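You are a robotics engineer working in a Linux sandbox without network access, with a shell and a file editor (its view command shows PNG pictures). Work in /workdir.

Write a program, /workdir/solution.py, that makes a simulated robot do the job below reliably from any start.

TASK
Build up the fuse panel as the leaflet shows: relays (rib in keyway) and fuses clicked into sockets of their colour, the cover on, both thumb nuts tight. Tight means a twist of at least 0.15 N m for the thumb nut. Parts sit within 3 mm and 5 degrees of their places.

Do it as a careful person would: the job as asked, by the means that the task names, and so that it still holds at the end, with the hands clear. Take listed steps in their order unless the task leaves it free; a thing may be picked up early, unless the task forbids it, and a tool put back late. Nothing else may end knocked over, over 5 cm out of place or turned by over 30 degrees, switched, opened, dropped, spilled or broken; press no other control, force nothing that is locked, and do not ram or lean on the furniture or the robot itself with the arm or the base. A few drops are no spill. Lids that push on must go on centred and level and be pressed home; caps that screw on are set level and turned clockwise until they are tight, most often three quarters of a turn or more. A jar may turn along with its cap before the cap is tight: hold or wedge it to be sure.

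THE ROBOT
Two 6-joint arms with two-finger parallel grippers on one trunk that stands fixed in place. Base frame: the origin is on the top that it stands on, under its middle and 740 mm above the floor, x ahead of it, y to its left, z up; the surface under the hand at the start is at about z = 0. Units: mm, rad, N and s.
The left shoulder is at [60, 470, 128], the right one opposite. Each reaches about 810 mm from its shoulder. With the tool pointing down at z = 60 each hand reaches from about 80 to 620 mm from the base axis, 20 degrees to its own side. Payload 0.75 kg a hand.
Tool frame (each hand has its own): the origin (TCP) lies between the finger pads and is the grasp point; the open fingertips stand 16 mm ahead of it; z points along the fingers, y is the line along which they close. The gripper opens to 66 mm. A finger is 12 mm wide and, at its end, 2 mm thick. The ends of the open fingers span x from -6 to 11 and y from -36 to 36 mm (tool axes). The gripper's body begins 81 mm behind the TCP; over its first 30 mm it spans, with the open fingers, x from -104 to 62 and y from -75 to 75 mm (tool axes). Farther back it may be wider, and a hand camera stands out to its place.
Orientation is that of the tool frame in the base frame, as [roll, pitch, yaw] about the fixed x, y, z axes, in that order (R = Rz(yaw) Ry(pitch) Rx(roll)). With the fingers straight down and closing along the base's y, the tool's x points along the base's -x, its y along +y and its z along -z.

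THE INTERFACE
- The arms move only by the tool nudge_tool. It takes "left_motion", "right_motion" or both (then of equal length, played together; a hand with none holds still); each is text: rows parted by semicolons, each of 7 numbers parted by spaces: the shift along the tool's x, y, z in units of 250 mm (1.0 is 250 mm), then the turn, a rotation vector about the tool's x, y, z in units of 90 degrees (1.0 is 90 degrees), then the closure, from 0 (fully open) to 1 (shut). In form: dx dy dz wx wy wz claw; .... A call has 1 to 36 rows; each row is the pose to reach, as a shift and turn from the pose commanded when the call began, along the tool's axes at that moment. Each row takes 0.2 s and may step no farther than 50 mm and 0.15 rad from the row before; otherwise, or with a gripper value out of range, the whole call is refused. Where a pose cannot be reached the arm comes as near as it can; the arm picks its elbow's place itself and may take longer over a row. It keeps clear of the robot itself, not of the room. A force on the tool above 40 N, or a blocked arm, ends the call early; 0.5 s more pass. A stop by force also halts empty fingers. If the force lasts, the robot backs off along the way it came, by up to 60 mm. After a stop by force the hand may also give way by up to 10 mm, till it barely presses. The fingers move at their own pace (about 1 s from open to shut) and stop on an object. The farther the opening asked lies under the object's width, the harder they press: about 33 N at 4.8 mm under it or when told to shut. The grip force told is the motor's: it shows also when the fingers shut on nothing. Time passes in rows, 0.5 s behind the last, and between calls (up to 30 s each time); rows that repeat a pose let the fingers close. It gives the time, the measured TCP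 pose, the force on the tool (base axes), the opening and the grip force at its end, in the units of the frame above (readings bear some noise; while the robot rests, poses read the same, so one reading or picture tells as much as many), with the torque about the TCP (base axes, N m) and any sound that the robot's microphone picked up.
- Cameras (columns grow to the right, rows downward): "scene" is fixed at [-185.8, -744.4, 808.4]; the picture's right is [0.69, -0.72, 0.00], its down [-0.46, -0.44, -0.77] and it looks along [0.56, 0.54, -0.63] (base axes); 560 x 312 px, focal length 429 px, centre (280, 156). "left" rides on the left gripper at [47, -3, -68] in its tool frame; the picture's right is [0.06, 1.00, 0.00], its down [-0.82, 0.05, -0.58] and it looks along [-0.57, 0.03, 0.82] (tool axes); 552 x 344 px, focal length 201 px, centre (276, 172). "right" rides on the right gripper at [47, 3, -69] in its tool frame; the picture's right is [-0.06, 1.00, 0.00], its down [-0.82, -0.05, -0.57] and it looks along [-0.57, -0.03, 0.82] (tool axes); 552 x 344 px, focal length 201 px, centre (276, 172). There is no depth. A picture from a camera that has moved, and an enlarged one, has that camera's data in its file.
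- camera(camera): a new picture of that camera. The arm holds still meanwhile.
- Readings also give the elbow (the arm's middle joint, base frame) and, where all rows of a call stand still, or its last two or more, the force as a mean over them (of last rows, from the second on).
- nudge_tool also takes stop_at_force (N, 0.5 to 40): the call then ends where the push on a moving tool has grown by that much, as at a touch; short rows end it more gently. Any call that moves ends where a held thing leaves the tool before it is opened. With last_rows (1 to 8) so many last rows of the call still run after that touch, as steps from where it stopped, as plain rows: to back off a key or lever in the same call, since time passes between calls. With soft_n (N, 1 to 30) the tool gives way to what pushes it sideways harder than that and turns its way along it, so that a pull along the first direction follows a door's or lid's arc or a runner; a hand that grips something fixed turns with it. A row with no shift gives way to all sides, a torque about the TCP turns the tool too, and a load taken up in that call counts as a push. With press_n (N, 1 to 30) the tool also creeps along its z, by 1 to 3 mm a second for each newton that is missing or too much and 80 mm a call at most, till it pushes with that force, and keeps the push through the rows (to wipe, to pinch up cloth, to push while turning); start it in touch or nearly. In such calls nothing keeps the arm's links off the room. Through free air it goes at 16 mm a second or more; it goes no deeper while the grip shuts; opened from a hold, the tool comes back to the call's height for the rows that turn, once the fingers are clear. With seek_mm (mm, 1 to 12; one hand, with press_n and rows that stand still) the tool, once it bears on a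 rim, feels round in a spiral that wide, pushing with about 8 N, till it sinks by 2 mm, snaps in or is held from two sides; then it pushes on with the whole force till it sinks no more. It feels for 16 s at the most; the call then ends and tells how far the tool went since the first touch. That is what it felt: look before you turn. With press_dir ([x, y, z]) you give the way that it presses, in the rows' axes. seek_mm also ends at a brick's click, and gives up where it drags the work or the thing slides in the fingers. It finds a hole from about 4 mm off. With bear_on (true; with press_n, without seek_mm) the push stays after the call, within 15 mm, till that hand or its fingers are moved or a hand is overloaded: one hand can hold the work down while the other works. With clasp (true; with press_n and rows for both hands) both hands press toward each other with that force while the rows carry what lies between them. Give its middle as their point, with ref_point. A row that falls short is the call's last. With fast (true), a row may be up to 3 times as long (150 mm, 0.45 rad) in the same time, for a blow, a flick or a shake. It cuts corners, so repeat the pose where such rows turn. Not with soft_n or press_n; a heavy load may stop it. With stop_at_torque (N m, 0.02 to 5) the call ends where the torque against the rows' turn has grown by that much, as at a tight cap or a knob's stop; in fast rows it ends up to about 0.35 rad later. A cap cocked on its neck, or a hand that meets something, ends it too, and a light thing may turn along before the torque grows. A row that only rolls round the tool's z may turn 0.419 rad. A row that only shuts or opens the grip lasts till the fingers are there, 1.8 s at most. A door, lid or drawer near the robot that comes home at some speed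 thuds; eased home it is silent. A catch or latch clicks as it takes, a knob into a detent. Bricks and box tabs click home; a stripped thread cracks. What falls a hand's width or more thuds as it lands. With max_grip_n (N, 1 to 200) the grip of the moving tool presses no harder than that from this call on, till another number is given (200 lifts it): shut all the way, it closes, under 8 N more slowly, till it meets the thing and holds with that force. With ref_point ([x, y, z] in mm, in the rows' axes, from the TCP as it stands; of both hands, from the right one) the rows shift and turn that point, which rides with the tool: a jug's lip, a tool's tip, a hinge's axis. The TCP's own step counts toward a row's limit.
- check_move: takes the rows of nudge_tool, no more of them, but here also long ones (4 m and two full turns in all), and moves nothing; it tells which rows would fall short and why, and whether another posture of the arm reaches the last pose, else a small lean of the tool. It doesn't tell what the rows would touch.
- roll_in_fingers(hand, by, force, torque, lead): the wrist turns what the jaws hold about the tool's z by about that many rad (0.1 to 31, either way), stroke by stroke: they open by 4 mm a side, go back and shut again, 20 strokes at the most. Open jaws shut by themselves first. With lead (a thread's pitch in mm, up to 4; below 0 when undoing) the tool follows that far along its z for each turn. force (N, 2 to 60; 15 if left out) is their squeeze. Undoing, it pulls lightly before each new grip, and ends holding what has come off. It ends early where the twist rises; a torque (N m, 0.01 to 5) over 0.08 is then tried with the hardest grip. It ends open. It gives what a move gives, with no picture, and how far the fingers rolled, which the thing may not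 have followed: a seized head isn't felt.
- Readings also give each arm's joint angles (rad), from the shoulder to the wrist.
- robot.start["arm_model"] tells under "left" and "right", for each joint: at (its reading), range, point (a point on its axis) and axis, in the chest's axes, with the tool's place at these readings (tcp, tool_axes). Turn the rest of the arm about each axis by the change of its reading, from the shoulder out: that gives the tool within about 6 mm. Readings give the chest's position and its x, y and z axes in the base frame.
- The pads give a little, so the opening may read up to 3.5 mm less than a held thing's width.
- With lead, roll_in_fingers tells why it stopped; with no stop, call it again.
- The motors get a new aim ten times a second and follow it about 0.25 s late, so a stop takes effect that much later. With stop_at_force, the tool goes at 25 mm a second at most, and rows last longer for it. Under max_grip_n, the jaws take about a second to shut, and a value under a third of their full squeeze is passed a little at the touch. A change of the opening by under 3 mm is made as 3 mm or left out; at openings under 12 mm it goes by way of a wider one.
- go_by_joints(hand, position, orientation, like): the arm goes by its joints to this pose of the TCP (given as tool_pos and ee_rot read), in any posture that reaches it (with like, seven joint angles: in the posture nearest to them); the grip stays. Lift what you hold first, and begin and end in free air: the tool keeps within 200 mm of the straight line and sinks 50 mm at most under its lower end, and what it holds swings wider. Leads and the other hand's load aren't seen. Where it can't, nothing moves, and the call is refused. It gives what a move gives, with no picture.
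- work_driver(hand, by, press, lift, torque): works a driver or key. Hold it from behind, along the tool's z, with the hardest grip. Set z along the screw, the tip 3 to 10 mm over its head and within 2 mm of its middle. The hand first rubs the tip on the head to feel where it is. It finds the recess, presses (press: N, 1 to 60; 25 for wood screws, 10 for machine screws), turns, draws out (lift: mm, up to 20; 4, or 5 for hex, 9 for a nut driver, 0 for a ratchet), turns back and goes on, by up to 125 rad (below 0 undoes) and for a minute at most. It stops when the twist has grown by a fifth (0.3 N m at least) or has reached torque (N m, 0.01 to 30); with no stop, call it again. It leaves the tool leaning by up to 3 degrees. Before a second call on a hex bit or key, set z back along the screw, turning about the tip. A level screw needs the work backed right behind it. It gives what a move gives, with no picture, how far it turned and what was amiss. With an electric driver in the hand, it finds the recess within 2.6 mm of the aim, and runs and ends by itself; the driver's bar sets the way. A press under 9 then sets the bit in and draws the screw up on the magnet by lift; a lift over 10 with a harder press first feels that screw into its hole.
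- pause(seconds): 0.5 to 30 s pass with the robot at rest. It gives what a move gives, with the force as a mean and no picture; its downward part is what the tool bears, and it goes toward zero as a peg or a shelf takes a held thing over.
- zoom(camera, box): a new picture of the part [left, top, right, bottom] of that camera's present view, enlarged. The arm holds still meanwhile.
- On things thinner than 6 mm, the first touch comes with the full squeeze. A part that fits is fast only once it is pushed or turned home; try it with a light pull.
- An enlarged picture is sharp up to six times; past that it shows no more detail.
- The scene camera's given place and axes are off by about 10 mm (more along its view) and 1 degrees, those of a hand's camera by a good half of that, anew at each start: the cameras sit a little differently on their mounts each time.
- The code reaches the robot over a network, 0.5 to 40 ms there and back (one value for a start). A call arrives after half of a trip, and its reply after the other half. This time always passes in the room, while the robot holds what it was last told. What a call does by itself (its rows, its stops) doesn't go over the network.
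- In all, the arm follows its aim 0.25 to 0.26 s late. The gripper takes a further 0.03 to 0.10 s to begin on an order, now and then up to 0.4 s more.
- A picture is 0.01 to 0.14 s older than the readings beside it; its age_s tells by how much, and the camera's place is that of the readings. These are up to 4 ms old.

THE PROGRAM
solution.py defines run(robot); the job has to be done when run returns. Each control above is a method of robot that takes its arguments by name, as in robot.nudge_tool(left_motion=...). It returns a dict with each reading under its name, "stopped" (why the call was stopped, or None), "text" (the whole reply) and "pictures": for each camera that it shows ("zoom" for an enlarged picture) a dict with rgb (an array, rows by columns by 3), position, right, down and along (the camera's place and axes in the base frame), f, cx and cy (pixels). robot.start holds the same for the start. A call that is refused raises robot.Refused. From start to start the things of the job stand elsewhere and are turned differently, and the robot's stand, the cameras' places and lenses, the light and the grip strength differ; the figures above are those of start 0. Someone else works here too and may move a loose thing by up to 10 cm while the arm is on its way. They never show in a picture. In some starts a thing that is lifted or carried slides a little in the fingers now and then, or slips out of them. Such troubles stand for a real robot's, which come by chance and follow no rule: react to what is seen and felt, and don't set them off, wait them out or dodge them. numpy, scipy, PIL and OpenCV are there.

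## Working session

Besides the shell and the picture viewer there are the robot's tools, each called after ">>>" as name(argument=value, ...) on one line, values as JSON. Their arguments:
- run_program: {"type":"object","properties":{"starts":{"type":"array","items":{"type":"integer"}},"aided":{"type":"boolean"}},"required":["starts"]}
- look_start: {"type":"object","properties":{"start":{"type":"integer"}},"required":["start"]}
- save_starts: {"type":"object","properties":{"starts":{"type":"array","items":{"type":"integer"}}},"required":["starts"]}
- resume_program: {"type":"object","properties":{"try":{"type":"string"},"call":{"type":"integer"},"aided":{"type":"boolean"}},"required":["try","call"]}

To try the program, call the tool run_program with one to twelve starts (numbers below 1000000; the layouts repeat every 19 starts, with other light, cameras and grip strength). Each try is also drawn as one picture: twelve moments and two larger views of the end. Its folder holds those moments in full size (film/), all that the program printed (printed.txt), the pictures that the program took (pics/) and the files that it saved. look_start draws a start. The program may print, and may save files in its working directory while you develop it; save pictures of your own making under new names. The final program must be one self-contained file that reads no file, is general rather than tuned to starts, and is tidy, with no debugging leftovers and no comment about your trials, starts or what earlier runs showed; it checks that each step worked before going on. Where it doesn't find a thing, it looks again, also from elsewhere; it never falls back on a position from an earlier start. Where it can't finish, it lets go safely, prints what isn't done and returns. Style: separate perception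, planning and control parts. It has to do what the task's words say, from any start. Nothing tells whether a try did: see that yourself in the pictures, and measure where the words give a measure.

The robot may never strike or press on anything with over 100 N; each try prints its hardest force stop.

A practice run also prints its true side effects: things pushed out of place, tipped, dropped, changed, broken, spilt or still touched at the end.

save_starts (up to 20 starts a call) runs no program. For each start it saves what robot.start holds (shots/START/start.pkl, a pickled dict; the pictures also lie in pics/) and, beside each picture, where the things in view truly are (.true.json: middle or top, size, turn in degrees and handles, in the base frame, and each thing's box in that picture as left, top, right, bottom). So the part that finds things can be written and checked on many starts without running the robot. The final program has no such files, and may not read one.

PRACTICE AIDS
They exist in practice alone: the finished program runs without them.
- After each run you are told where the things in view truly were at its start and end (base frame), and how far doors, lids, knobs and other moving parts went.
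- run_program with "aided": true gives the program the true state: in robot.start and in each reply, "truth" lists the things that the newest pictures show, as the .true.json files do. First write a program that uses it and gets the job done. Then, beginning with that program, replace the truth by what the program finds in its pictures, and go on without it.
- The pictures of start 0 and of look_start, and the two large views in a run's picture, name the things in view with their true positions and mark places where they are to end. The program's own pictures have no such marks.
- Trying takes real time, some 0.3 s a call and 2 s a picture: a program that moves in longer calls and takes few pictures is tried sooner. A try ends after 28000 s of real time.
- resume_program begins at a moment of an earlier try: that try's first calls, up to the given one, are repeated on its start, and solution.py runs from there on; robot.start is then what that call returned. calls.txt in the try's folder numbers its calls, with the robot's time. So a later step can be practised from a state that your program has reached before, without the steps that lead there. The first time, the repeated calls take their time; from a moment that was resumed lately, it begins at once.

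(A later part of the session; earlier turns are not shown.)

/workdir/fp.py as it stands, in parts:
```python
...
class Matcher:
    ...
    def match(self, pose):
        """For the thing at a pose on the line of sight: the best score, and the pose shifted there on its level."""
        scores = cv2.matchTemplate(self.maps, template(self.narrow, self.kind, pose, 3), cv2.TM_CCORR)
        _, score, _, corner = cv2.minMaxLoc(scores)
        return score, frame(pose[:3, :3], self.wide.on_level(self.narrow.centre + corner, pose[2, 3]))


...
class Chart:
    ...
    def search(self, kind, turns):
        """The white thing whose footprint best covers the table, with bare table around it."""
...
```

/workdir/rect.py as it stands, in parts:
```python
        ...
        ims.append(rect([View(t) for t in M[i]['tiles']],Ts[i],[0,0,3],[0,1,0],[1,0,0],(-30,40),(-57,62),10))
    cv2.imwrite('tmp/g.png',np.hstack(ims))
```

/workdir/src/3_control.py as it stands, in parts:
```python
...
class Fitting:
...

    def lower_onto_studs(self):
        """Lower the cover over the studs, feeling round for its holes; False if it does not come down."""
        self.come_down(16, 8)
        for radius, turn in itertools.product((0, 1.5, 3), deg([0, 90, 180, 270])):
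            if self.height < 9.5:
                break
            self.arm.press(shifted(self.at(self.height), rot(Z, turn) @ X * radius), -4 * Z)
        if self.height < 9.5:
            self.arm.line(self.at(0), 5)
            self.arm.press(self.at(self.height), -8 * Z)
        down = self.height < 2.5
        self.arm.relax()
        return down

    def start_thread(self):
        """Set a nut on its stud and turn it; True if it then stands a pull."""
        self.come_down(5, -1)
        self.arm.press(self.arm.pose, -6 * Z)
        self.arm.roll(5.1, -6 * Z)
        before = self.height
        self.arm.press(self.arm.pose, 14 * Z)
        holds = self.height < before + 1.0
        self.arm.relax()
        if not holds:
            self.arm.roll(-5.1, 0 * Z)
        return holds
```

>>> run_program(starts=[0,1,2,3,4,5,6,7])

```text
start 0: the program ran to its end; ended at 2373 s after 1443 calls; force stops 0; side effects: none; picture: runs/030_start0/film.png
truly, at the start (base frame, mm): panel cover middle [345.0, -480.0, 29.0], turned 135.0 degrees; blue relay middle [440.0, 61.0, 14.0], turned -157.0 degrees; white relay middle [333.0, 409.0, 14.0], turned -95.0 degrees; purple relay middle [432.0, 435.0, 14.0], turned 84.0 degrees; white relay middle [546.0, 190.0, 14.0], turned -4.0 degrees; blue relay middle [569.0, 351.0, 14.0], turned 121.0 degrees; yellow blade fuse middle [421.0, 130.0, 5.0], turned 63.0 degrees; red blade fuse middle [489.0, 251.0, 5.0], turned -48.0 degrees; yellow blade fuse middle [168.0, -71.0, 5.0], turned -118.0 degrees; orange blade fuse middle [402.0, -1.0, 5.0], turned -36.0 degrees; blue blade fuse middle [124.0, 177.0, 5.0], turned 108.0 degrees; orange blade fuse middle [407.0, -103.0, 5.0], turned -48.0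 degrees; blue blade fuse middle [268.0, 113.0, 9.0], turned -178.0 degrees; yellow blade fuse middle [162.0, 84.0, 5.0], turned 104.0 degrees; green blade fuse middle [162.0, 301.0, 5.0], turned 10.0 degrees; red blade fuse middle [108.0, -37.0, 5.0], turned 121.0 degrees
truly, at the end (base frame, mm): panel cover middle [275.0, -51.0, 59.0], turned -90.0 degrees; blue relay middle [314.0, -139.0, 42.0], turned -90.0 degrees; white relay middle [314.0, -94.0, 41.0], turned -90.0 degrees; purple relay middle [314.0, -50.0, 42.0], turned -90.0 degrees; white relay middle [314.0, -6.0, 41.0], turned -90.0 degrees; blue relay middle [314.0, 39.0, 41.0], turned -90.0 degrees; green blade fuse middle [264.0, 43.0, 39.0], turned 90.0 degrees; yellow blade fuse middle [264.0, 5.0, 38.0], turned 90.0 degrees; red blade fuse middle [264.0, -32.0, 38.0], turned 90.0 degrees; yellow blade fuse middle [226.0, -32.0, 39.0], turned 90.0 degrees; orange blade fuse middle [264.0, -106.0, 38.0], turned 90.0 degrees; orange blade fuse middle [226.0, 42.0, 38.0], turned 90.0 degrees; blue blade fuse middle [226.0, 5.0, 39.0], turned 90.0 degrees; yellow blade fuse middle [264.0, -69.0, 39.0], turned 90.0 degrees; green blade fuse middle [226.0, -69.0, 39.0], turned 90.0 degrees; thumb nut middle [275.0, 74.0, 77.0], turned 101.0 degrees
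Trouble: the blue relay does not lie as expected.
Trouble: the white relay does not lie as expected.
Trouble: the red fuse does not go into its place.
The fuse panel is built up.
calls 1443 sim 2373 wall 2445 in calls 2140 pics 190

start 1: the program crashed; ended at 1394 s after 1068 calls; force stops 2, the hardest at 42 N; side effects: none; picture: runs/030_start1/film.png
truly, at the start (base frame, mm): panel cover middle [386.0, -464.0, 29.0], turned 64.0 degrees; blue relay middle [546.0, 242.0, 14.0], turned 168.0 degrees; white relay middle [167.0, 38.0, 14.0], turned -95.0 degrees; purple relay middle [157.0, 273.0, 14.0], turned 84.0 degrees; white relay middle [428.0, 44.0, 14.0], turned -164.0 degrees; blue relay middle [213.0, 362.0, 14.0], turned 36.0 degrees; green blade fuse middle [272.0, 401.0, 5.0], turned -25.0 degrees; yellow blade fuse middle [96.0, -115.0, 5.0], turned -100.0 degrees; red blade fuse middle [398.0, 124.0, 5.0], turned -2.0 degrees; yellow blade fuse middle [138.0, -60.0, 5.0], turned -41.0 degrees; orange blade fuse middle [457.0, 135.0, 5.0], turned 31.0 degrees; blue blade fuse middle [405.0, 203.0, 5.0], turned 84.0 degrees; orange blade fuse middle [354.0, 388.0, 5.0], turned 117.0 degrees; yellow blade fuse middle [285.0, 231.0, 5.0], turned -89.0 degrees; green blade fuse middle [443.0, -69.0, 5.0], turned 22.0 degrees; red blade fuse middle [108.0, 2.0, 5.0], turned 71.0 degrees
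truly, at the end (base frame, mm): panel cover middle [386.0, -464.0, 29.0], turned 64.0 degrees; blue relay middle [314.0, -189.0, 41.0], turned -90.0 degrees; white relay middle [314.0, -56.0, 41.0], turned -90.0 degrees; purple relay middle [314.0, -100.0, 41.0], turned -90.0 degrees; white relay middle [314.0, -145.0, 42.0], turned -90.0 degrees; blue relay middle [314.0, -12.0, 42.0], turned -90.0 degrees; green blade fuse middle [264.0, -7.0, 39.0], turned 90.0 degrees; yellow blade fuse middle [96.0, -115.0, 5.0], turned -100.0 degrees; red blade fuse middle [398.0, 124.0, 5.0], turned -2.0 degrees; yellow blade fuse middle [264.0, -119.0, 39.0], turned 90.0 degrees; orange blade fuse middle [457.0, 135.0, 5.0], turned 31.0 degrees; blue blade fuse middle [405.0, 203.0, 5.0], turned 84.0 degrees; orange blade fuse middle [264.0, -155.0, 39.0], turned 90.0 degrees; blue blade fuse middle [264.0, -193.0, 39.0], turned 90.0 degrees; yellow blade fuse middle [285.0, 231.0, 5.0], turned -89.0 degrees; green blade fuse middle [443.0, -69.0, 5.0], turned 22.0 degrees
the right did not click.
Trouble: the white relay in row 1, place 4 from the right did not click.
Trouble: the white relay in row 1, place 4 from the right did not click.
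Trouble: the white relay in row 1, place 4 from the right has to be put in again.
Trouble: the blue relay in row 1, place 1 from the right did not click.
Trouble: the blue relay in row 1, place 1 from the right did not click.
Trouble: the blue relay in row 1, place 1 from the right did not click.
Trouble: the blue relay in row 1, place 1 from the right has to be put in again.
Trouble: the blue fuse does not go into its place.
calls 1068 sim 1394 wall 1419 in calls 1207 pics 143
Traceback (most recent call last):
  File "/workdir/h.py", line 79, in run
    exec(cfg['do'],dict(globals(),job=job,robot=robot))
    ~~~~^^^^^^^^^^^^^^^^^^^^^^^^^^^^^^^^^^^^^^^^^^^^^^^
  File "<string>", line 1, in <module>
  File "/workdir/fp.py", line 2168, in build
    self.attempt(self.advance, step)
    ~~~~~~~~~~~~^^^^^^^^^^^^^^^^^^^^
  File "/workdir/h.py", line 53, in <lambda>
    f=getattr(owner,name); setattr(owner,name,lambda *a,**k: g(f,*a,**k)); return g
                                                             ~^^^^^^^^^^
  File "/workdir/hooks.py", line 6, in _
    return f(job,step,*a)
  File "/workdir/fp.py", line 2152, in attempt
    return action(*arguments)
  File "/workdir/fp.py", line 2146, in advance
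    self.fetch([place for place in step if not place.filled])
    ~~~~~~~~~~^^^^^^^^^^^^^^^^^^^^^^^^^^^^^^^^^^^^^^^^^^^^^^^
  File "/workdir/fp.py", line 2123, in fetch
    return self.survey()
           ~~~~~~~~~~~^^
  File "/workdir/fp.py", line 1879, in survey
    views, stray = [], np.random.default_rng(self.troubles).uniform(-50, 50, 2) * (self.scene.table is not None)
                       ~~~~~~~~~~~~~~~~~~~~~^^^^^^^^^^^^^^^
  File "numpy/random/_generator.pyx", line 5082, in numpy.random._generator.default_rng
  File "numpy/random/_pcg64.pyx", line 123, in numpy.random._pcg64.PCG64.__init__
  File "numpy/random/bit_generator.pyx", line 535, in numpy.random.bit_generator.BitGenerator.__init__
  File "numpy/random/bit_generator.pyx", line 307, in numpy.random.bit_generator.SeedSequence.__init__
TypeError: SeedSequence expects int or sequence of ints for entropy not 21.5

start 2: the program crashed; ended at 2367 s after 1591 calls; force stops 0; side effects: none; picture: runs/030_start2/film.png
truly, at the start (base frame, mm): panel cover middle [337.0, -384.0, 29.0], turned 127.0 degrees; blue relay middle [418.0, 277.0, 14.0], turned 56.0 degrees; white relay middle [371.0, 511.0, 14.0], turned 162.0 degrees; purple relay middle [270.0, 561.0, 14.0], turned 97.0 degrees; white relay middle [538.0, 466.0, 14.0], turned -99.0 degrees; blue relay middle [442.0, 173.0, 14.0], turned -104.0 degrees; green blade fuse middle [432.0, 124.0, 5.0], turned 120.0 degrees; yellow blade fuse middle [459.0, 537.0, 5.0], turned 160.0 degrees; red blade fuse middle [241.0, 245.0, 5.0], turned 75.0 degrees; yellow blade fuse middle [420.0, 59.0, 5.0], turned 17.0 degrees; orange blade fuse middle [51.0, 141.0, 5.0], turned 82.0 degrees; blue blade fuse middle [384.0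, 109.0, 5.0], turned -127.0 degrees; orange blade fuse middle [384.0, -92.0, 5.0], turned -92.0 degrees; blue blade fuse middle [496.0, 405.0, 5.0], turned -171.0 degrees; yellow blade fuse middle [442.0, 346.0, 5.0], turned -8.0 degrees; green blade fuse middle [428.0, 227.0, 5.0], turned -96.0 degrees
truly, at the end (base frame, mm): panel cover middle [275.0, 50.0, 59.0], turned 90.0 degrees; blue relay middle [314.0, -39.0, 42.0], turned -90.0 degrees; white relay middle [314.0, 6.0, 41.0], turned -90.0 degrees; purple relay middle [314.0, 50.0, 41.0], turned -90.0 degrees; white relay middle [314.0, 94.0, 41.0], turned -90.0 degrees; blue relay middle [315.0, 139.0, 41.0], turned -90.0 degrees; green blade fuse middle [226.0, -43.0, 39.0], turned 90.0 degrees; yellow blade fuse middle [264.0, 31.0, 38.0], turned 90.0 degrees; red blade fuse middle [226.0, -5.0, 39.0], turned 90.0 degrees; yellow blade fuse middle [264.0, 106.0, 39.0], turned 90.0 degrees; orange blade fuse middle [264.0, -5.0, 39.0], turned 90.0 degrees; blue blade fuse middle [226.0, 105.0, 38.0], turned 90.0 degrees; orange blade fuse middle [226.0, 143.0, 39.0], turned 90.0 degrees; blue blade fuse middle [264.0, -43.0, 39.0], turned 90.0 degrees; yellow blade fuse middle [226.0, 68.0, 38.0], turned 90.0 degrees; green blade fuse middle [226.0, 32.0, 39.0], turned -90.0 degrees
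Trouble: the yellow fuse does not go into its place.
Trouble: the green fuse does not lie as expected.
Trouble: the orange fuse does not go into its place.
Trouble: the blue fuse does not go into its place.
Trouble: the right thumb nut came off its stud.
Trouble: the dark thumb nut does not lie as expected.
calls 1591 sim 2367 wall 2515 in calls 2081 pics 257
Traceback (most recent call last):
  File "/workdir/h.py", line 79, in run
    exec(cfg['do'],dict(globals(),job=job,robot=robot))
    ~~~~^^^^^^^^^^^^^^^^^^^^^^^^^^^^^^^^^^^^^^^^^^^^^^^
  File "<string>", line 1, in <module>
  File "/workdir/fp.py", line 2168, in build
    self.attempt(self.advance, step)
    ~~~~~~~~~~~~^^^^^^^^^^^^^^^^^^^^
  File "/workdir/h.py", line 53, in <lambda>
    f=getattr(owner,name); setattr(owner,name,lambda *a,**k: g(f,*a,**k)); return g
                                                             ~^^^^^^^^^^
  File "/workdir/hooks.py", line 6, in _
    return f(job,step,*a)
  File "/workdir/fp.py", line 2152, in attempt
    return action(*arguments)
  File "/workdir/fp.py", line 2146, in advance
    self.fetch([place for place in step if not place.filled])
    ~~~~~~~~~~^^^^^^^^^^^^^^^^^^^^^^^^^^^^^^^^^^^^^^^^^^^^^^^
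  File "/workdir/fp.py", line 2123, in fetch
    return self.survey()
           ~~~~~~~~~~~^^
  File "/workdir/fp.py", line 1879, in survey
    views, stray = [], np.random.default_rng(self.troubles).uniform(-50, 50, 2) * (self.scene.table is not None)
                       ~~~~~~~~~~~~~~~~~~~~~^^^^^^^^^^^^^^^
  File "numpy/random/_generator.pyx", line 5082, in numpy.random._generator.default_rng
  File "numpy/random/_pcg64.pyx", line 123, in numpy.random._pcg64.PCG64.__init__
  File "numpy/random/bit_generator.pyx", line 535, in numpy.random.bit_generator.BitGenerator.__init__
  File "numpy/random/bit_generator.pyx", line 307, in numpy.random.bit_generator.SeedSequence.__init__
TypeError: SeedSequence expects int or sequence of ints for entropy not 18.5

start 3: the program ran to its end; ended at 2194 s after 1510 calls; force stops 0; side effects: none; picture: runs/030_start3/film.png
truly, at the start (base frame, mm): panel cover middle [274.0, -434.0, 29.0], turned 90.0 degrees; blue relay middle [89.0, 333.0, 14.0], turned -43.0 degrees; white relay middle [386.0, 369.0, 14.0], turned 172.0 degrees; purple relay middle [558.0, 230.0, 14.0], turned 166.0 degrees; white relay middle [354.0, 109.0, 14.0], turned 82.0 degrees; blue relay middle [363.0, 415.0, 14.0], turned 137.0 degrees; green blade fuse middle [534.0, 350.0, 5.0], turned -115.0 degrees; yellow blade fuse middle [113.0, 135.0, 5.0], turned 100.0 degrees; red blade fuse middle [413.0, 126.0, 5.0], turned -127.0 degrees; yellow blade fuse middle [454.0, 259.0, 5.0], turned -44.0 degrees; orange blade fuse middle [101.0, -78.0, 5.0], turned 97.0 degrees; blue blade fuse middle [409.0, 40.0, 5.0], turned 54.0 degrees; orange blade fuse middle [219.0, 429.0, 5.0], turned 165.0 degrees; blue blade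 fuse middle [134.0, 2.0, 5.0], turned -58.0 degrees; yellow blade fuse middle [420.0, 201.0, 5.0], turned -2.0 degrees; green blade fuse middle [524.0, 294.0, 5.0], turned -173.0 degrees
truly, at the end (base frame, mm): panel cover middle [274.0, -434.0, 29.0], turned 90.0 degrees; blue relay middle [314.0, -139.0, 42.0], turned -90.0 degrees; white relay middle [314.0, -5.0, 41.0], turned -90.0 degrees; purple relay middle [314.0, -50.0, 42.0], turned -90.0 degrees; white relay middle [315.0, -94.0, 41.0], turned -90.0 degrees; blue relay middle [314.0, 39.0, 41.0], turned -90.0 degrees; green blade fuse middle [226.0, -69.0, 39.0], turned 90.0 degrees; yellow blade fuse middle [226.0, -31.0, 39.0], turned 90.0 degrees; red blade fuse middle [226.0, -105.0, 39.0], turned 90.0 degrees; yellow blade fuse middle [264.0, 5.0, 38.0], turned 90.0 degrees; orange blade fuse middle [264.0, -105.0, 39.0], turned 90.0 degrees; blue blade fuse middle [226.0, 5.0, 39.0], turned 90.0 degrees; orange blade fuse middle [219.0, 429.0, 5.0], turned 165.0 degrees; blue blade fuse middle [264.0, -143.0, 39.0], turned 90.0 degrees; yellow blade fuse middle [264.0, -68.0, 39.0], turned 90.0 degrees; green blade fuse middle [264.0, 43.0, 39.0], turned 90.0 degrees
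Trouble: the orange fuse does not lie as expected.
Trouble: the fingers missed the orange fuse.
Trouble: the yellow fuse does not lie as expected.
Trouble: the orange fuse does not lie as expected.
Trouble: the yellow fuse does not lie as expected.
Trouble: the fingers missed the orange fuse.
Trouble: the orange fuse does not lie as expected.
Trouble: the fingers missed the orange fuse.
Trouble: the yellow fuse does not lie as expected.
Trouble: the orange fuse does not lie as expected.
Trouble: the fingers missed the orange fuse.
Trouble: the yellow fuse does not lie as expected.
Trouble: the orange fuse does not lie as expected.
Trouble: the yellow fuse does not lie as expected.
Trouble: the fingers missed the orange fuse.
Trouble: the orange fuse does not lie as expected.
Trouble: the yellow fuse does not lie as expected.
Trouble: the fingers missed the orange fuse.
Trouble: the orange fuse does not lie as expected.
Trouble: the yellow fuse does not lie as expected.
Trouble: the fingers missed the orange fuse.
Trouble: the orange fuse does not lie as expected.
Trouble: the yellow fuse does not lie as expected.
Trouble: the fingers missed the orange fuse.
Trouble: the orange fuse does not lie as expected.
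Trouble: the yellow fuse does not lie as expected.
Trouble: the fingers missed the orange fuse.
Trouble: the orange fuse does not lie as expected.
Trouble: the yellow fuse does not lie as expected.
Trouble: the fingers missed the orange fuse.
Trouble: the orange fuse does not lie as expected.
Trouble: the fingers missed the orange fuse.
Trouble: the yellow fuse does not lie as expected.
Trouble: the orange fuse does not lie as expected.
Trouble: the fingers missed the orange fuse.
Trouble: the orange fuse does not lie as expected.
Trouble: the fingers missed the orange fuse.
Trouble: the orange fuse does not lie as expected.
Trouble: the fingers missed the orange fuse.
Trouble: the orange fuse does not lie as expected.
Trouble: the fingers missed the orange fuse.
Trouble: the orange fuse does not lie as expected.
Trouble: the fingers missed the orange fuse.
Trouble: the orange fuse does not lie as expected.
Trouble: the fingers missed the orange fuse.
Not done: orange fuse in row 3, place 6 from the right; cover; right thumb nut; left thumb nut.
calls 1510 sim 2194 wall 2096 in calls 1775 pics 236

start 4: the program ran to its end; ended at 2733 s after 1852 calls; force stops 0; side effects: none; picture: runs/030_start4/film.png
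truly, at the start (base frame, mm): panel cover middle [374.0, -475.0, 29.0], turned 4.0 degrees; blue relay middle [593.0, 381.0, 14.0], turned 138.0 degrees; purple relay middle [402.0, 422.0, 14.0], turned 56.0 degrees; white relay middle [575.0, 284.0, 14.0], turned 151.0 degrees; green blade fuse middle [508.0, 181.0, 5.0], turned -43.0 degrees; yellow blade fuse middle [397.0, 275.0, 5.0], turned 26.0 degrees; red blade fuse middle [394.0, -180.0, 5.0], turned 158.0 degrees; yellow blade fuse middle [446.0, 217.0, 5.0], turned 33.0 degrees; orange blade fuse middle [433.0, -39.0, 5.0], turned -85.0 degrees; blue blade fuse middle [612.0, 194.0, 5.0], turned 139.0 degrees; blue blade fuse middle [425.0, -103.0, 5.0], turned -25.0 degrees; yellow blade fuse middle [149.0, -39.0, 5.0], turned 89.0 degrees; green blade fuse middle [158.0, 35.0, 5.0], turned 76.0 degrees; red blade fuse middle [424.0, 144.0, 5.0], turned -159.0 degrees; green blade fuse middle [338.0, 396.0, 5.0], turned -146.0 degrees; thumb nut middle [153.0, -219.0, 8.0], turned 12.0 degrees
truly, at the end (base frame, mm): panel cover middle [374.0, -475.0, 29.0], turned 4.0 degrees; blue relay middle [314.0, 39.0, 41.0], turned -90.0 degrees; purple relay middle [314.0, -50.0, 41.0], turned -90.0 degrees; white relay middle [314.0, -5.0, 41.0], turned -90.0 degrees; green blade fuse middle [226.0, -68.0, 39.0], turned 90.0 degrees; yellow blade fuse middle [226.0, -32.0, 39.0], turned -90.0 degrees; red blade fuse middle [226.0, -106.0, 39.0], turned 90.0 degrees; yellow blade fuse middle [264.0, 6.0, 39.0], turned 90.0 degrees; orange blade fuse middle [264.0, -106.0, 39.0], turned 90.0 degrees; blue blade fuse middle [586.0, 158.0, 5.0], turned 144.0 degrees; blue blade fuse middle [264.0, -142.0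, 39.0], turned 90.0 degrees; red blade fuse middle [264.0, -31.0, 39.0], turned 90.0 degrees; green blade fuse middle [226.0, -142.0, 39.0], turned 90.0 degrees; thumb nut middle [153.0, -219.0, 8.0], turned 12.0 degrees; thumb nut middle [147.0, -177.0, 8.0], turned 96.0 degrees; relay carrier middle [330.0, 325.0, 10.0], turned -90.0 degrees
Trouble: the green fuse does not go into its place.
Trouble: the green fuse does not go into its place.
Trouble: the blue fuse does not lie as expected.
Trouble: the fingers missed the blue fuse.
Trouble: the fingers missed the blue fuse.
Trouble: the fingers missed the blue fuse.
Trouble: the fingers missed the blue fuse.
Trouble: the fingers missed the blue fuse.
Trouble: the fingers missed the blue fuse.
Trouble: the fingers missed the blue fuse.
Trouble: the fingers missed the blue fuse.
Trouble: the fingers missed the blue fuse.
Trouble: the fingers missed the blue fuse.
Trouble: the fingers missed the blue fuse.
Trouble: the fingers missed the blue fuse.
Trouble: the fingers missed the blue fuse.
Trouble: the fingers missed the blue fuse.
Trouble: the fingers missed the blue fuse.
Trouble: the fingers missed the blue fuse.
Trouble: the fingers missed the blue fuse.
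Trouble: the fingers missed the blue fuse.
Trouble: the fingers missed the blue fuse.
Trouble: the fingers missed the blue fuse.
Trouble: the fingers missed the blue fuse.
Trouble: the fingers missed the blue fuse.
Trouble: the fingers missed the blue fuse.
Not done: blue fuse in row 3, place 5 from the right; cover; right thumb nut; left thumb nut.
calls 1852 sim 2733 wall 2829 in calls 2211 pics 254

start 5: the program did not end by itself; ended at 25330 s after 22955 calls; force stops 0; side effects: none; picture: runs/030_start5/film.png
truly, at the start (base frame, mm): panel cover middle [452.0, -484.0, 29.0], turned -176.0 degrees; blue relay middle [87.0, 109.0, 14.0], turned 133.0 degrees; white relay middle [242.0, 115.0, 15.0], turned 166.0 degrees; purple relay middle [451.0, 154.0, 14.0], turned -135.0 degrees; white relay middle [532.0, 233.0, 14.0], turned 173.0 degrees; blue relay middle [130.0, 298.0, 14.0], turned 17.0 degrees; green blade fuse middle [525.0, 383.0, 5.0], turned 67.0 degrees; yellow blade fuse middle [329.0, 440.0, 5.0], turned 111.0 degrees; red blade fuse middle [460.0, 33.0, 5.0], turned 120.0 degrees; yellow blade fuse middle [320.0, 283.0, 5.0], turned 178.0 degrees; orange blade fuse middle [102.0, 44.0, 5.0], turned 112.0 degrees; blue blade fuse middle [188.0, 101.0, 5.0], turned 122.0 degrees; blue blade fuse middle [186.0, 178.0, 5.0], turned 143.0 degrees; yellow blade fuse middle [455.0, 254.0, 5.0], turned -98.0 degrees; green blade fuse middle [428.0, -32.0, 5.0], turned -121.0 degrees; red blade fuse middle [601.0, 307.0, 5.0], turned 34.0 degrees
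truly, at the end (base frame, mm): panel cover middle [452.0, -484.0, 29.0], turned -176.0 degrees; blue relay middle [314.0, -139.0, 42.0], turned -90.0 degrees; white relay middle [314.0, -6.0, 42.0], turned -90.0 degrees; purple relay middle [314.0, -50.0, 41.0], turned -90.0 degrees; white relay middle [314.0, -95.0, 41.0], turned -90.0 degrees; blue relay middle [314.0, 39.0, 41.0], turned -90.0 degrees; green blade fuse middle [226.0, -69.0, 38.0], turned 90.0 degrees; yellow blade fuse middle [264.0, -69.0, 39.0], turned 90.0 degrees; red blade fuse middle [226.0, -106.0, 39.0], turned 90.0 degrees; yellow blade fuse middle [226.0, -31.0, 39.0], turned 90.0 degrees; orange blade fuse middle [264.0, -105.0, 39.0], turned 90.0 degrees; blue blade fuse middle [126.0, -22.0, 5.0], turned 91.0 degrees; orange blade fuse middle [226.0, 43.0, 38.0], turned 90.0 degrees; blue blade fuse middle [264.0, -142.0, 39.0], turned -90.0 degrees; yellow blade fuse middle [264.0, 5.0, 38.0], turned 90.0 degrees; green blade fuse middle [226.0, -143.0, 39.0], turned 90.0 degrees
Trouble: the blue relay does not lie as expected.
Trouble: the green fuse does not go into its place.
Trouble: the blue fuse does not go into its place.
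Trouble: the blue fuse does not go into its place.

start 6: the program ran to its end; ended at 1838 s after 1026 calls; force stops 6, the hardest at 44 N; side effects: none; picture: runs/030_start6/film.png
truly, at the start (base frame, mm): panel cover middle [422.0, -480.0, 29.0], turned -164.0 degrees; blue relay middle [296.0, 376.0, 14.0], turned -143.0 degrees; white relay middle [431.0, 207.0, 14.0], turned 102.0 degrees; purple relay middle [450.0, 26.0, 14.0], turned 79.0 degrees; white relay middle [651.0, 211.0, 14.0], turned -115.0 degrees; blue relay middle [72.0, 130.0, 14.0], turned -146.0 degrees; green blade fuse middle [427.0, 161.0, 5.0], turned 178.0 degrees; yellow blade fuse middle [231.0, 62.0, 5.0], turned 138.0 degrees; red blade fuse middle [558.0, 196.0, 5.0], turned -107.0 degrees; yellow blade fuse middle [140.0, -104.0, 5.0], turned -165.0 degrees; orange blade fuse middle [406.0, 374.0, 5.0], turned 51.0 degrees; blue blade fuse middle [59.0, 246.0, 5.0], turned -62.0 degrees; orange blade fuse middle [423.0, 87.0, 5.0], turned 18.0 degrees; blue blade fuse middle [84.0, 20.0, 5.0], turned -125.0 degrees; yellow blade fuse middle [143.0, 294.0, 5.0], turned -15.0 degrees; green blade fuse middle [158.0, 27.0, 5.0], turned 162.0 degrees
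truly, at the end (base frame, mm): panel cover middle [422.0, -480.0, 29.0], turned -164.0 degrees; blue relay middle [314.0, -189.0, 42.0], turned -90.0 degrees; white relay middle [314.0, -145.0, 41.0], turned -90.0 degrees; purple relay middle [314.0, -100.0, 41.0], turned -90.0 degrees; white relay middle [314.0, -56.0, 41.0], turned -90.0 degrees; blue relay middle [314.0, -12.0, 42.0], turned -90.0 degrees; green blade fuse middle [251.0, -11.0, 39.0], turned 90.0 degrees; yellow blade fuse middle [231.0, 62.0, 5.0], turned 138.0 degrees; red blade fuse middle [264.0, -82.0, 39.0], turned 90.0 degrees; yellow blade fuse middle [140.0, -104.0, 5.0], turned -165.0 degrees; orange blade fuse middle [406.0, 374.0, 5.0], turned 51.0 degrees; blue blade fuse middle [59.0, 246.0, 5.0], turned -62.0 degrees; orange blade fuse middle [423.0, 87.0, 5.0], turned 18.0 degrees; blue blade fuse middle [84.0, 20.0, 5.0], turned -125.0 degrees; yellow blade fuse middle [264.0, -45.0, 38.0], turned 90.0 degrees; green blade fuse middle [158.0, 27.0, 5.0], turned 162.0 degrees
 did not click.
Trouble: the green fuse in row 2, place 6 from the right has to be put in again.
Trouble: the green fuse does not lie as expected.
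Trouble: the green fuse does not lie as expected.
Trouble: the green fuse does not lie as expected.
Trouble: the green fuse does not lie as expected.
Trouble: the green fuse does not lie as expected.
Trouble: the green fuse does not lie as expected.
Trouble: the green fuse does not lie as expected.
Trouble: the green fuse does not lie as expected.
Trouble: the green fuse does not lie as expected.
Trouble: the green fuse does not lie as expected.
Trouble: the green fuse does not lie as expected.
Trouble: the green fuse does not lie as expected.
Trouble: the green fuse does not lie as expected.
Trouble: the green fuse does not lie as expected.
Trouble: the green fuse does not lie as expected.
Trouble: the green fuse does not lie as expected.
Trouble: the green fuse does not lie as expected.
Trouble: the green fuse does not lie as expected.
Trouble: the green fuse does not lie as expected.
Trouble: the green fuse does not lie as expected.
Trouble: the green fuse does not lie as expected.
Trouble: the green fuse does not lie as expected.
Trouble: the green fuse does not lie as expected.
Trouble: the green fuse does not lie as expected.
Trouble: the green fuse does not lie as expected.
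Trouble: the green fuse does not lie as expected.
Trouble: the green fuse does not lie as expected.
Trouble: the green fuse does not lie as expected.
Trouble: the green fuse does not lie as expected.
Trouble: the green fuse does not lie as expected.
Trouble: the green fuse does not lie as expected.
Trouble: the green fuse does not lie as expected.
Trouble: the green fuse does not lie as expected.
Trouble: the green fuse does not lie as expected.
Trouble: the green fuse does not lie as expected.
Trouble: the green fuse does not lie as expected.
Trouble: the green fuse does not lie as expected.
Not done: blue fuse in row 2, place 1 from the right; orange fuse in row 2, place 2 from the right; yellow fuse in row 2, place 3 from the right; green fuse in row 2, place 6 from the right; green fuse in row 3, place 1 from the right; red fuse in row 3, place 2 from the right; green fuse in row 3, place 3 from the right; yellow fuse in row 3, place 4 from the right; blue fuse in row 3, place 5 from the right; orange fuse in row 3, place 6 from the right; cover; right thumb nut; left thumb nut.
calls 1026 sim 1838 wall 1942 in calls 1437 pics 206

start 7: the program ran to its end; ended at 1942 s after 1318 calls; force stops 7, the hardest at 47 N; side effects: none; picture: runs/030_start7/film.png
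truly, at the start (base frame, mm): panel cover middle [331.0, -376.0, 29.0], turned -168.0 degrees; blue relay middle [518.0, 247.0, 14.0], turned 101.0 degrees; white relay middle [494.0, 399.0, 14.0], turned -54.0 degrees; purple relay middle [476.0, 16.0, 14.0], turned -37.0 degrees; white relay middle [368.0, 396.0, 14.0], turned 45.0 degrees; blue relay middle [62.0, 293.0, 14.0], turned -21.0 degrees; green blade fuse middle [290.0, 106.0, 10.0], turned 78.0 degrees; yellow blade fuse middle [110.0, 7.0, 5.0], turned -99.0 degrees; red blade fuse middle [123.0, -77.0, 5.0], turned -153.0 degrees; yellow blade fuse middle [429.0, 114.0, 5.0], turned 49.0 degrees; orange blade fuse middle [283.0, 416.0, 5.0], turned 145.0 degrees; blue blade fuse middle [436.0, -56.0, 5.0], turned 58.0 degrees; orange blade fuse middle [149.0, 87.0, 5.0], turned 45.0 degrees; blue blade fuse middle [40.0, 146.0, 5.0], turned 141.0 degrees; yellow blade fuse middle [258.0, 119.0, 5.0], turned -112.0 degrees; green blade fuse middle [207.0, 439.0, 5.0], turned -56.0 degrees
truly, at the end (base frame, mm): 
Trouble: the blue relay does not lie as expected.
Trouble: the fingers missed the purple relay.
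Trouble: the red fuse does not go into its place.
Trouble: the red fuse does not go into its place.
Trouble: the red fuse in row 3, place 2 from the right did not click.
Trouble: the red fuse in row 3, place 2 from the right did not click.
Trouble: the red fuse in row 3, place 2 from the right did not click.
Trouble: the red fuse in row 3, place 2 from the right has to be put in again.
Trouble: the red fuse does not lie as expected.
Trouble: the red fuse does not lie as expected.
Trouble: the red fuse does not lie as expected.
Trouble: the red fuse does not lie as expected.
Trouble: the red fuse does not lie as expected.
Trouble: the red fuse does not lie as expected.
Trouble: the red fuse does not lie as expected.
Trouble: the red fuse does not lie as expected.
Trouble: the red fuse does not lie as expected.
Trouble: the red fuse does not lie as expected.
Trouble: the red fuse does not lie as expected.
Trouble: the red fuse does not lie as expected.
Trouble: the red fuse does not lie as expected.
Trouble: the red fuse does not lie as expected.
Trouble: the red fuse does not lie as expected.
Trouble: the red fuse does not lie as expected.
Trouble: the red fuse does not lie as expected.
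Trouble: the red fuse does not lie as expected.
Trouble: the red fuse does not lie as expected.
Trouble: the red fuse does not lie as expected.
Trouble: the red fuse does not lie as expected.
Trouble: the red fuse does not lie as expected.
Trouble: the red fuse does not lie as expected.
Trouble: the red fuse does not lie as expected.
Trouble: the red fuse does not lie as expected.
Trouble: the red fuse does not lie as expected.
Trouble: the red fuse does not lie as expected.
Trouble: the red fuse does not lie as expected.
Trouble: the red fuse does not lie as expected.
Trouble: the red fuse does not lie as expected.
Trouble: the red fuse does not lie as expected.
Trouble: the red fuse does not lie as expected.
Trouble: the red fuse does not lie as expected.
Trouble: the red fuse does not lie as expected.
Not done: green fuse in row 3, place 1 from the right; red fuse in row 3, place 2 from the right; green fuse in row 3, place 3 from the right; yellow fuse in row 3, place 4 from the right; blue fuse in row 3, place 5 from the right; cover; right thumb nut; left thumb nut.
calls 1318 sim 1942 wall 1987 in calls 1596 pics 224
```

```bash
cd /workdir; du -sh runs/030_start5
grep -n " take \|TROUBLE\|slide\|put away" runs/030_start5/log.txt | sed -n '38,62p' | cut -c1-170
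```

```text
32G	runs/030_start5
568:1244  put away blue fuse
573:1255  take blue fuse [130. -21.   5.] right cost 0.7 open 43 tilt 0 -> [ 410. -200.    4.]
580:1271  take blue fuse [ 410. -200.    4.] right cost 0.9 open 43 tilt 43 -> blue fuse in row 3, place 5 from the right
627:1330   TROUBLE the blue fuse does not go into its place
629:1331  put away blue fuse
```

```bash
cd /workdir; cd runs/030_start5; ls | wc -l; python3 - <<'E'
import os,re
for f in os.listdir('.'):
    m=re.match(r'[a-z]+(\d+)',f)
    if m and int(m.group(1))>1420: os.remove(f)
E
rm -rf pics sends.pkl; cd ../..; du -sh runs; df -h . | tail -1; sed -n '629,650p' runs/030_start5/log.txt | cut -c1-260; head -n 700 runs/030_start5/log.txt > tmp/l && mv tmp/l runs/030_start5/log.txt
```

```text
15706
7.2G	runs
/dev/vda        252G  9.2G   73G  12% /
1331  put away blue fuse
1337    settle x3 [2.2 0.7 0.2] F [ 1.2 -1.4  9.1]
1339 == advance sim 1852 wall 1902
1342   update 2.6s ['blf 0.90 [133 -20   5]'] missing ['dark thumb nut']
1346   update 2.1s ['blf 0.89 [133 -20   5]', 'dat 0.77 [ 70 -84  10]'] missing []
1346 == advance sim 1859 wall 1913
1349   update 2.8s ['blf 0.90 [133 -20   5]'] missing ['dark thumb nut']
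1353   update 2.0s ['blf 0.90 [133 -20   5]', 'dat 0.79 [ 70 -84  10]'] missing []
1353 == advance sim 1868 wall 1926
1356   update 2.1s ['blf 0.91 [133 -20   5]'] missing ['dark thumb nut']
1360   update 1.7s ['blf 0.87 [132 -20   5]', 'dat 0.79 [ 70 -84  10]'] missing []
1360 == advance sim 1877 wall 1937
1363   update 2.1s ['blf 0.90 [133 -20   5]'] missing ['dark thumb nut']
1367   update 2.1s ['blf 0.88 [132 -20   5]', 'dat 0.78 [ 70 -84  10]'] missing []
1367 == advance sim 1885 wall 1948
1370   update 2.2s ['blf 0.89 [133 -20   5]'] missing ['dark thumb nut']
1374   update 2.3s ['blf 0.89 [133 -20   5]', 'dat 0.77 [ 70 -84  10]'] missing []
1374 == advance sim 1894 wall 1959
1377   update 2.4s ['blf 0.90 [133 -20   5]'] missing ['dark thumb nut']
1381   update 1.5s ['blf 0.90 [133 -20   5]', 'dat 0.79 [ 70 -84  10]'] missing []
1381 == advance sim 1903 wall 1971
1384   update 2.7s ['blf 0.90 [133 -20   5]'] missing ['dark thumb nut']bash: tmp/l: Is a directory
```

```bash
cd /workdir; head -n 700 runs/030_start5/log.txt > tmp/l5.txt && mv tmp/l5.txt runs/030_start5/log.txt; du -sh runs/030_start* | tr '\n' ' '; cat > ev.py <<'E'
"""ev.py RUN: table of insertion tries"""
import sys,glob,re
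for f in sorted(glob.glob(f'runs/{int(sys.argv[1]):03d}_start*/log.txt')):
    s=f.split('start')[1].split('/')[0]; take=hand=lab=''
    for l in open(f):
        l=l.rstrip(); w=l.split()
        if len(w)<2: continue
        if w[1]=='take': m=re.search(r'take (\w+) (\w+).*\] (left|right).*tilt (\d+) -> (.*)',l); take=f"{m[1][:3]} {m[2][:3]} {m[3][0]} t{m[4]} "+''.join(re.findall(r'(?:row|place) (\d)',m[5])) if m else l
        if w[1]=='hand': hand=' '.join(w[2:])
        if w[1]=='labels': lab=' '.join(w[2:]).split(']')[0]+']'
        if w[1] in('push_in','lower_onto_studs','start_thread'):
            if len(sys.argv)<3 or w[2]==sys.argv[2]: print(s,w[0],take,'|',hand,'|',lab,'|',' '.join(w[2:]).split(']')[0].replace('[ ','[')+']')
E
python3 ev.py 30 True | wc -l; python3 ev.py 30 False
```

```text
686M	runs/030_start0 472M	runs/030_start1 837M	runs/030_start2 1.2G	runs/030_start3 1.1G	runs/030_start4 690M	runs/030_start5 946M	runs/030_start6 1023M	runs/030_start7 121
0 859 red fus r t49 32 | 0.85 [ 2.2 -0. 0.6] [ 0.1 -15.4 0.2] | 222 0.93 [-0.1 0. 0.1] | False [1.2 1.1 14.8]
0 872 red fus r t49 32 | 0.93 [-0.7 0.3 -0. ] [ 0.1 5.3 -0.5] | 230 0.92 [-0. 0.1 -0. ] | False [1.6 0. 10.7]
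0 885 red fus r t49 32 | 0.93 [-0.3 0. -0. ] [0.1 2.1 0.1] | 231 0.89 [ 0.1 -0.1 -0. ] | False [0.4 0. 10.8]
0 1315 dar thu r t0  | 0.52 [ 0.4 -0.8 0.4] [-0. -0. -0.] | 35 0.44 [-0.2 0.2 -0. ] | False [-2.3 2. 5.3]
0 1387 dar thu l t0  | 0.59 [ 0. -0.4 0. ] [-0. -0. -0.] | 51 0.80 [-0.3 -0.2 0.1] | False [-7. 14.6 3. ]
0 1410 dar thu l t0  | 0.59 [ 0. -0.1 -0.1] [-0. -0. 0.] | 43 0.72 [-0.2 -0.3 -0. ] | False [-8.3 10.6 7.9]
1 811 blu fus r t49 21 | 0.93 [0.3 0.2 0.1] [-0.6 2. -0.3] | 147 0.84 [-0.4 0. 0.1] | False [1.1 2.4 12.4]
1 829 blu fus r t49 21 | 0.84 [-0.1 0.1 -0. ] [-0.2 0.6 0. ] | 145 0.86 [-0.4 -0. 0.1] | False [1. 2.5 12.2]
1 847 blu fus r t49 21 | 0.82 [-0.1 0.1 -0. ] [-0.2 0.9 -0.1] | 144 0.85 [-0.5 -0.1 0.1] | False [1.8 2.5 11.9]
1 888 blu fus r t43 21 | 0.82 [0.6 0.5 0.2] [ 0.1 2.3 -0.1] | 137 0.86 [-0.4 0.1 0.2] | False [2.2 2.2 10.2]
1 968 red fus r t49 24 | 0.90 [-0.3 -0.2 0.8] [-0.2 0.4 -0.2] | 185 0.86 [-0.9 -0.1 -0. ] | False [0.7 2.4 13.3]
2 568 yel fus l t49 23 | 0.69 [-0. 1.2 -0. ] [-0.3 -1.1 0.2] | 174 0.85 [ 0. -0.1 0.2] | False [1.8 0.5 13.8]
2 579 yel fus l t49 23 | 0.74 [-0.6 0.2 -0. ] [-0.1 3.9 -0.2] | 171 0.83 [-0.2 0. 0.3] | False [3.1 -0.1 13.3]
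2 591 yel fus l t49 23 | 0.74 [-1. 0.1 -0.1] [-0.2 5.4 -0.1] | 177 0.86 [-0.1 -0.2 0.2] | False [2.1 0.3 13. ]
2 709 yel fus l t49 23 | 0.79 [-1.1 0.1 -0.9] [0.3 1.4 0.1] | 180 0.84 [ 0.1 -0.3 0.4] | False [-0.2 -0.1 10.5]
2 1049 yel fus l t49 34 | 0.79 [-0.3 -0.3 -0.1] [0.4 0.6 0. ] | 278 0.91 [-0.1 -0.5 0. ] | False [0.3 -2.4 12.3]
2 1066 yel fus l t49 34 | 0.76 [-0. -0. -0.] [0.3 0. 0.1] | 271 0.90 [ 0. -0.5 0.2] | False [0.1 -2.1 12.3]
2 1146 ora fus l t49 36 | 0.85 [-0.8 -0.2 -0.2] [-0.1 0.2 0.2] | 200 0.90 [-0.4 -0.5 0.1] | False [0.8 -2.7 13.1]
2 1162 ora fus l t49 36 | 0.90 [ 0. 0.1 -0. ] [0.2 0.3 0.1] | 195 0.89 [-0.3 -0.6 -0. ] | False [0.8 -2.1 13. ]
2 1178 ora fus l t49 36 | 0.82 [-0.2 -0. -0. ] [ 0. 1. -0.1] | 200 0.92 [-0.2 -0.5 0.1] | False [0.4 -2.3 13.2]
2 1281 blu fus l t49 35 | 0.87 [ 1.4 0.3 -0.3] [ 0.1 -10.2 0.6] | 233 0.88 [-0.3 -0.6 0. ] | False [1.3 -2.5 11.2]
2 1300 blu fus l t49 35 | 0.93 [ 0. -0.1 0. ] [ 0.1 -0.4 0.2] | 252 0.88 [-0.3 -0.4 -0.2] | False [2.6 -1.9 11. ]
2 1320 blu fus l t49 35 | 0.90 [ 0. -0. 0.] [ 0.1 -0.1 -0.1] | 248 0.87 [-0.2 -0.5 0.1] | False [2.5 -2. 10.5]
2 1433 red fus l t49 32 | 0.99 [1. 0.4 0.2] [ 0.1 -10.6 0.3] | 241 0.89 [ 0.1 -0.3 0.2] | False [1.1 -1.5 12.6]
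3 486 gre fus l t49 26 | 0.68 [-0.8 -0.3 -0. ] [0.3 1. 0.2] | 117 0.84 [-0. -0.3 0.1] | False [-0.2 -0.4 11.8]
3 502 gre fus l t49 26 | 0.75 [-0.2 0. -0.1] [0.4 1. 0.4] | 114 0.83 [ 0.1 -0.5 -0.1] | False [-0.5 0.1 11.8]
4 748 yel fus l t49 25 | 0.74 [0. 0.1 0. ] [0.1 0.4 0.5] | 135 0.81 [-0.3 -0.6 -0.1] | False [-0.2 0.3 11.6]
4 816 gre fus r t49 33 | 0.74 [-1. -0.7 -0.5] [ 0.5 -2.2 0.3] | 244 0.87 [ 0.1 0.4 -0.2] | False [0.5 1.9 16.4]
4 828 gre fus r t49 33 | 0.76 [ 0.2 0.1 -0.8] [ 0.4 0.4 -0.2] | 239 0.86 [ 0.3 0.4 -0.1] | False [0. 0.2 11.4]
4 846 gre fus r t49 33 | 0.76 [-0.5 -0. -0. ] [ 0.3 3.2 -0.1] | 244 0.87 [ 0.4 0.3 -0.2] | False [-0.4 0.3 11.6]
4 883 gre fus r t43 33 | 0.75 [-1. -0.3 -0.9] [ 0.5 -19.6 -0.2] | 186 0.96 [ 0.2 0.3 -0.4] | False [1.9 -0.5 10.7]
4 897 gre fus r t43 33 | 0.82 [-0. 0.2 -0. ] [-0.1 0.5 0.1] | 172 0.91 [ 0.2 -0. 0.2] | False [1.5 -0.9 10.4]
4 911 gre fus r t43 33 | 0.82 [ 0.7 0. -0.5] [0. 1.9 0. ] | 186 0.90 [ 0. -0.1 -0. ] | False [1.9 0.5 10.1]
5 482 yel fus l t43 25 | 0.69 [-0.5 1.1 -0.1] [ 0. -0.7 -0.3] | 131 0.81 [-0.4 -0.4 -0.2] | False [0.8 -0.9 15.9]
5 582 gre fus l t43 26 | 0.71 [-0. -0.3 -0.3] [ -0.2 -21.2 0.1] | 104 0.95 [-0.7 -0.1 -0.3] | False [1.8 -0.8 11.3]
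5 597 gre fus l t43 26 | 0.74 [ 0.7 -0.1 -0.5] [ 0.1 3.4 -0.1] | 108 0.96 [-0.7 0.2 -0.2] | False [1.9 -0.4 11.1]
5 610 gre fus l t43 26 | 0.75 [-0.6 0.1 0.6] [ 0.2 -0.6 -0. ] | 95 0.93 [-0.8 -0.1 -0.2] | False [1.3 -0.7 15.8]
5 704 ora fus r t49 22 | 0.85 [-0.2 -0.5 -0.1] [-0.2 1.3 0.1] | 149 0.85 [-0.1 -0. -0.1] | False [0. 1.4 13. ]
5 1209 blu fus l t43 35 | 0.77 [ 1.3 -0.2 0.6] [-0.2 15.9 -0. ] | 97 0.86 [-0.4 -0.2 0. ] | False [-0.4 -2.7 11.7]
5 1224 blu fus l t43 35 | 0.62 [-0. 0. 0.1] [ 0. 0.6 -0. ] | 73 0.85 [-0.4 -0.2 -0. ] | False [-0.9 -2.6 12. ]
5 1242 blu fus l t43 35 | 0.57 [-0. -0. 0.1] [ 0.1 -1.2 -0. ] | 68 0.79 [-0.4 -0. 0. ] | False [-0.2 -2.2 12.3]
5 1293 blu fus r t43 35 | 0.68 [-0.3 0.1 1. ] [ 0.3 12.3 -0.1] | 109 0.96 [-0.1 -0.3 -0.2] | False [0.8 0.5 16.3]
5 1311 blu fus r t43 35 | 0.63 [-0.7 0.2 0.5] [-0.1 19.9 -0.1] | 100 0.96 [-0.3 -0.3 -0.3] | False [-2.4 0.8 23.8]
5 1329 blu fus r t43 35 | 0.66 [-0. 0.1 0.1] [ 0. 2.6 -0. ] | 79 1.00 [-0.3 -0.2 -0.4] | False [-5.7 -0.5 40.1]
6 482 yel fus l t43 25 | 0.90 [ 0.1 0. -1.5] [-0. 14.7 -0. ] | 162 0.93 [-0.1 -0.3 0.3] | False [0.1 -0.3 11. ]
6 500 yel fus l t43 25 | 0.78 [0. 0.1 0.2] [-0.2 -0.2 -0.1] | 155 1.00 [-0.2 -0.2 0. ] | False [0.2 -1.3 11.8]
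6 516 yel fus l t43 25 | 0.77 [-0. 0. -0.1] [-0.2 0.2 -0.1] | 150 1.00 [-0.2 -0.2 0.1] | False [-1. -1. 11.6]
6 610 gre fus l t43 26 | 0.87 [ 0.5 0.4 -0.8] [-0. 12.5 0. ] | 75 0.79 [ 0.3 -0.1 0.3] | False [0.4 -1.8 11.8]
7 883 red fus r t49 32 | 0.94 [1.3 0.2 0.6] [ 0. -11.3 0.3] | 252 0.91 [ 0.2 -0.3 -0. ] | False [2. -0.4 12.8]
7 900 red fus r t49 32 | 0.95 [-0.4 -0. -0. ] [ 0.1 3. -0.1] | 249 0.88 [-0.1 -0.3 -0.2] | False [0.4 1.1 12.8]
7 913 red fus r t49 32 | 0.95 [-0.2 -0. -0. ] [ 0.1 1.1 -0.1] | 248 0.87 [-0. -0.2 -0.3] | False [0.7 0.9 12.7]
7 952 red fus r t49 32 | 0.96 [1.9 0.3 0.9] [ 0. -11.5 0.4] | 251 0.92 [-0.1 -0.3 -0. ] | False [3.1 0.8 12.2]
7 966 red fus r t49 32 | 0.98 [-0.3 0. -0. ] [ 0.1 2.1 -0.2] | 250 0.88 [-0.1 -0.2 -0.2] | False [1.5 0.2 11.8]
7 978 red fus r t49 32 | 0.98 [-0.3 -0. -0. ] [ 0.1 1.6 -0.1] | 249 0.89 [ 0. -0. -0.2] | False [0.5 1.4 12.6]
7 1014 red fus r t49 32 | 0.95 [2.4 0.1 0.2] [ 0.1 -13.8 -0.4] | 244 0.90 [ 0. -0.1 -0.2] | False [-0.9 1.4 12.1]
```

```bash
cd /workdir; cat > pv.py <<'E'
"""pv.py COLS RUN:START:CALL:tag ... -> tmp/g.png with the last overlay of that tag at or before the call"""
import sys,glob,cv2,re,numpy as np
cols=int(sys.argv[1]); ims=[]; W=1500//cols
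for a in sys.argv[2:]:
    r,s,n,tags=a.split(':')
    for tag in tags.split(','):
        fs=[f for f in sorted(glob.glob(f'runs/{int(r):03d}_start{s}/d*_{tag}*.jpg')) if int(re.search(r'/d(\d+)',f)[1])<=int(n)]
        im=cv2.imread(fs[-1]); im=cv2.resize(im,(W,int(W*344/552)),interpolation=cv2.INTER_AREA)
        cv2.putText(im,f's{s} '+fs[-1].split('/d')[-1][:-4],(4,im.shape[0]-6),0,.45,(255,255,0),1); ims.append(im)
while len(ims)%cols: ims.append(ims[0]*0)
cv2.imwrite('tmp/g.png',np.vstack([np.hstack(ims[i:i+cols]) for i in range(0,len(ims),cols)]))
E
python3 pv.py 3 30:7:883:hand 30:2:1146:hand 30:1:811:hand 30:4:883:hand 30:5:1209:hand 30:2:568:hand 30:7:883:sight 30:2:1146:sight 30:1:811:sight; awk '$1>=855 && $1<=884' runs/030_start7/log.txt | cut -c1-200
```

```text
856    settle x1 [ 0.7  0.3 -0.2] F [0.  1.  1.9]
858   width 27.9
861    settle x1 [ 0.  -0.4 -0.3] F [0.2 1.  2.1]
864 == advance sim 1235 wall 1294
864  take red fuse [ 130. -100.    4.] right cost 0.6 open 43 tilt 49 -> red fuse in row 3, place 2 from the right
867   hover 0.78 [ 0.  -0.3  0.8] [0.3 0.3 0. ]
868    settle x0 [-0.2  1.   0.1] F [0.5 0.7 1.9]
870    settle x1 [-0.2  0.8 -0.2] F [-0.9  0.8  1.3]
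872   width 27.9
877   hand 0.94 [1.3 0.2 0.6] [  0.  -11.3   0.3]
878   labels 252 0.91 [ 0.2 -0.3 -0. ] [-0. -0.  0.]
880    settle x1 [-0.3  0.1 -0.4] F [ 0.3 -0.2 -1.7]
882    press 10 z 71.8 moved [ 1.7 -0.2  0. ] F [2.3 2.4 6.1] w 27.9
883    press 0 z 71.9 moved [ 0.3 -0.3  0.1] F [1.5 1.1 0.5] w 27.9
883   push_in False [ 2.  -0.4 12.8] [ 0.4 -0.1 -0.1] z0 59.2
```

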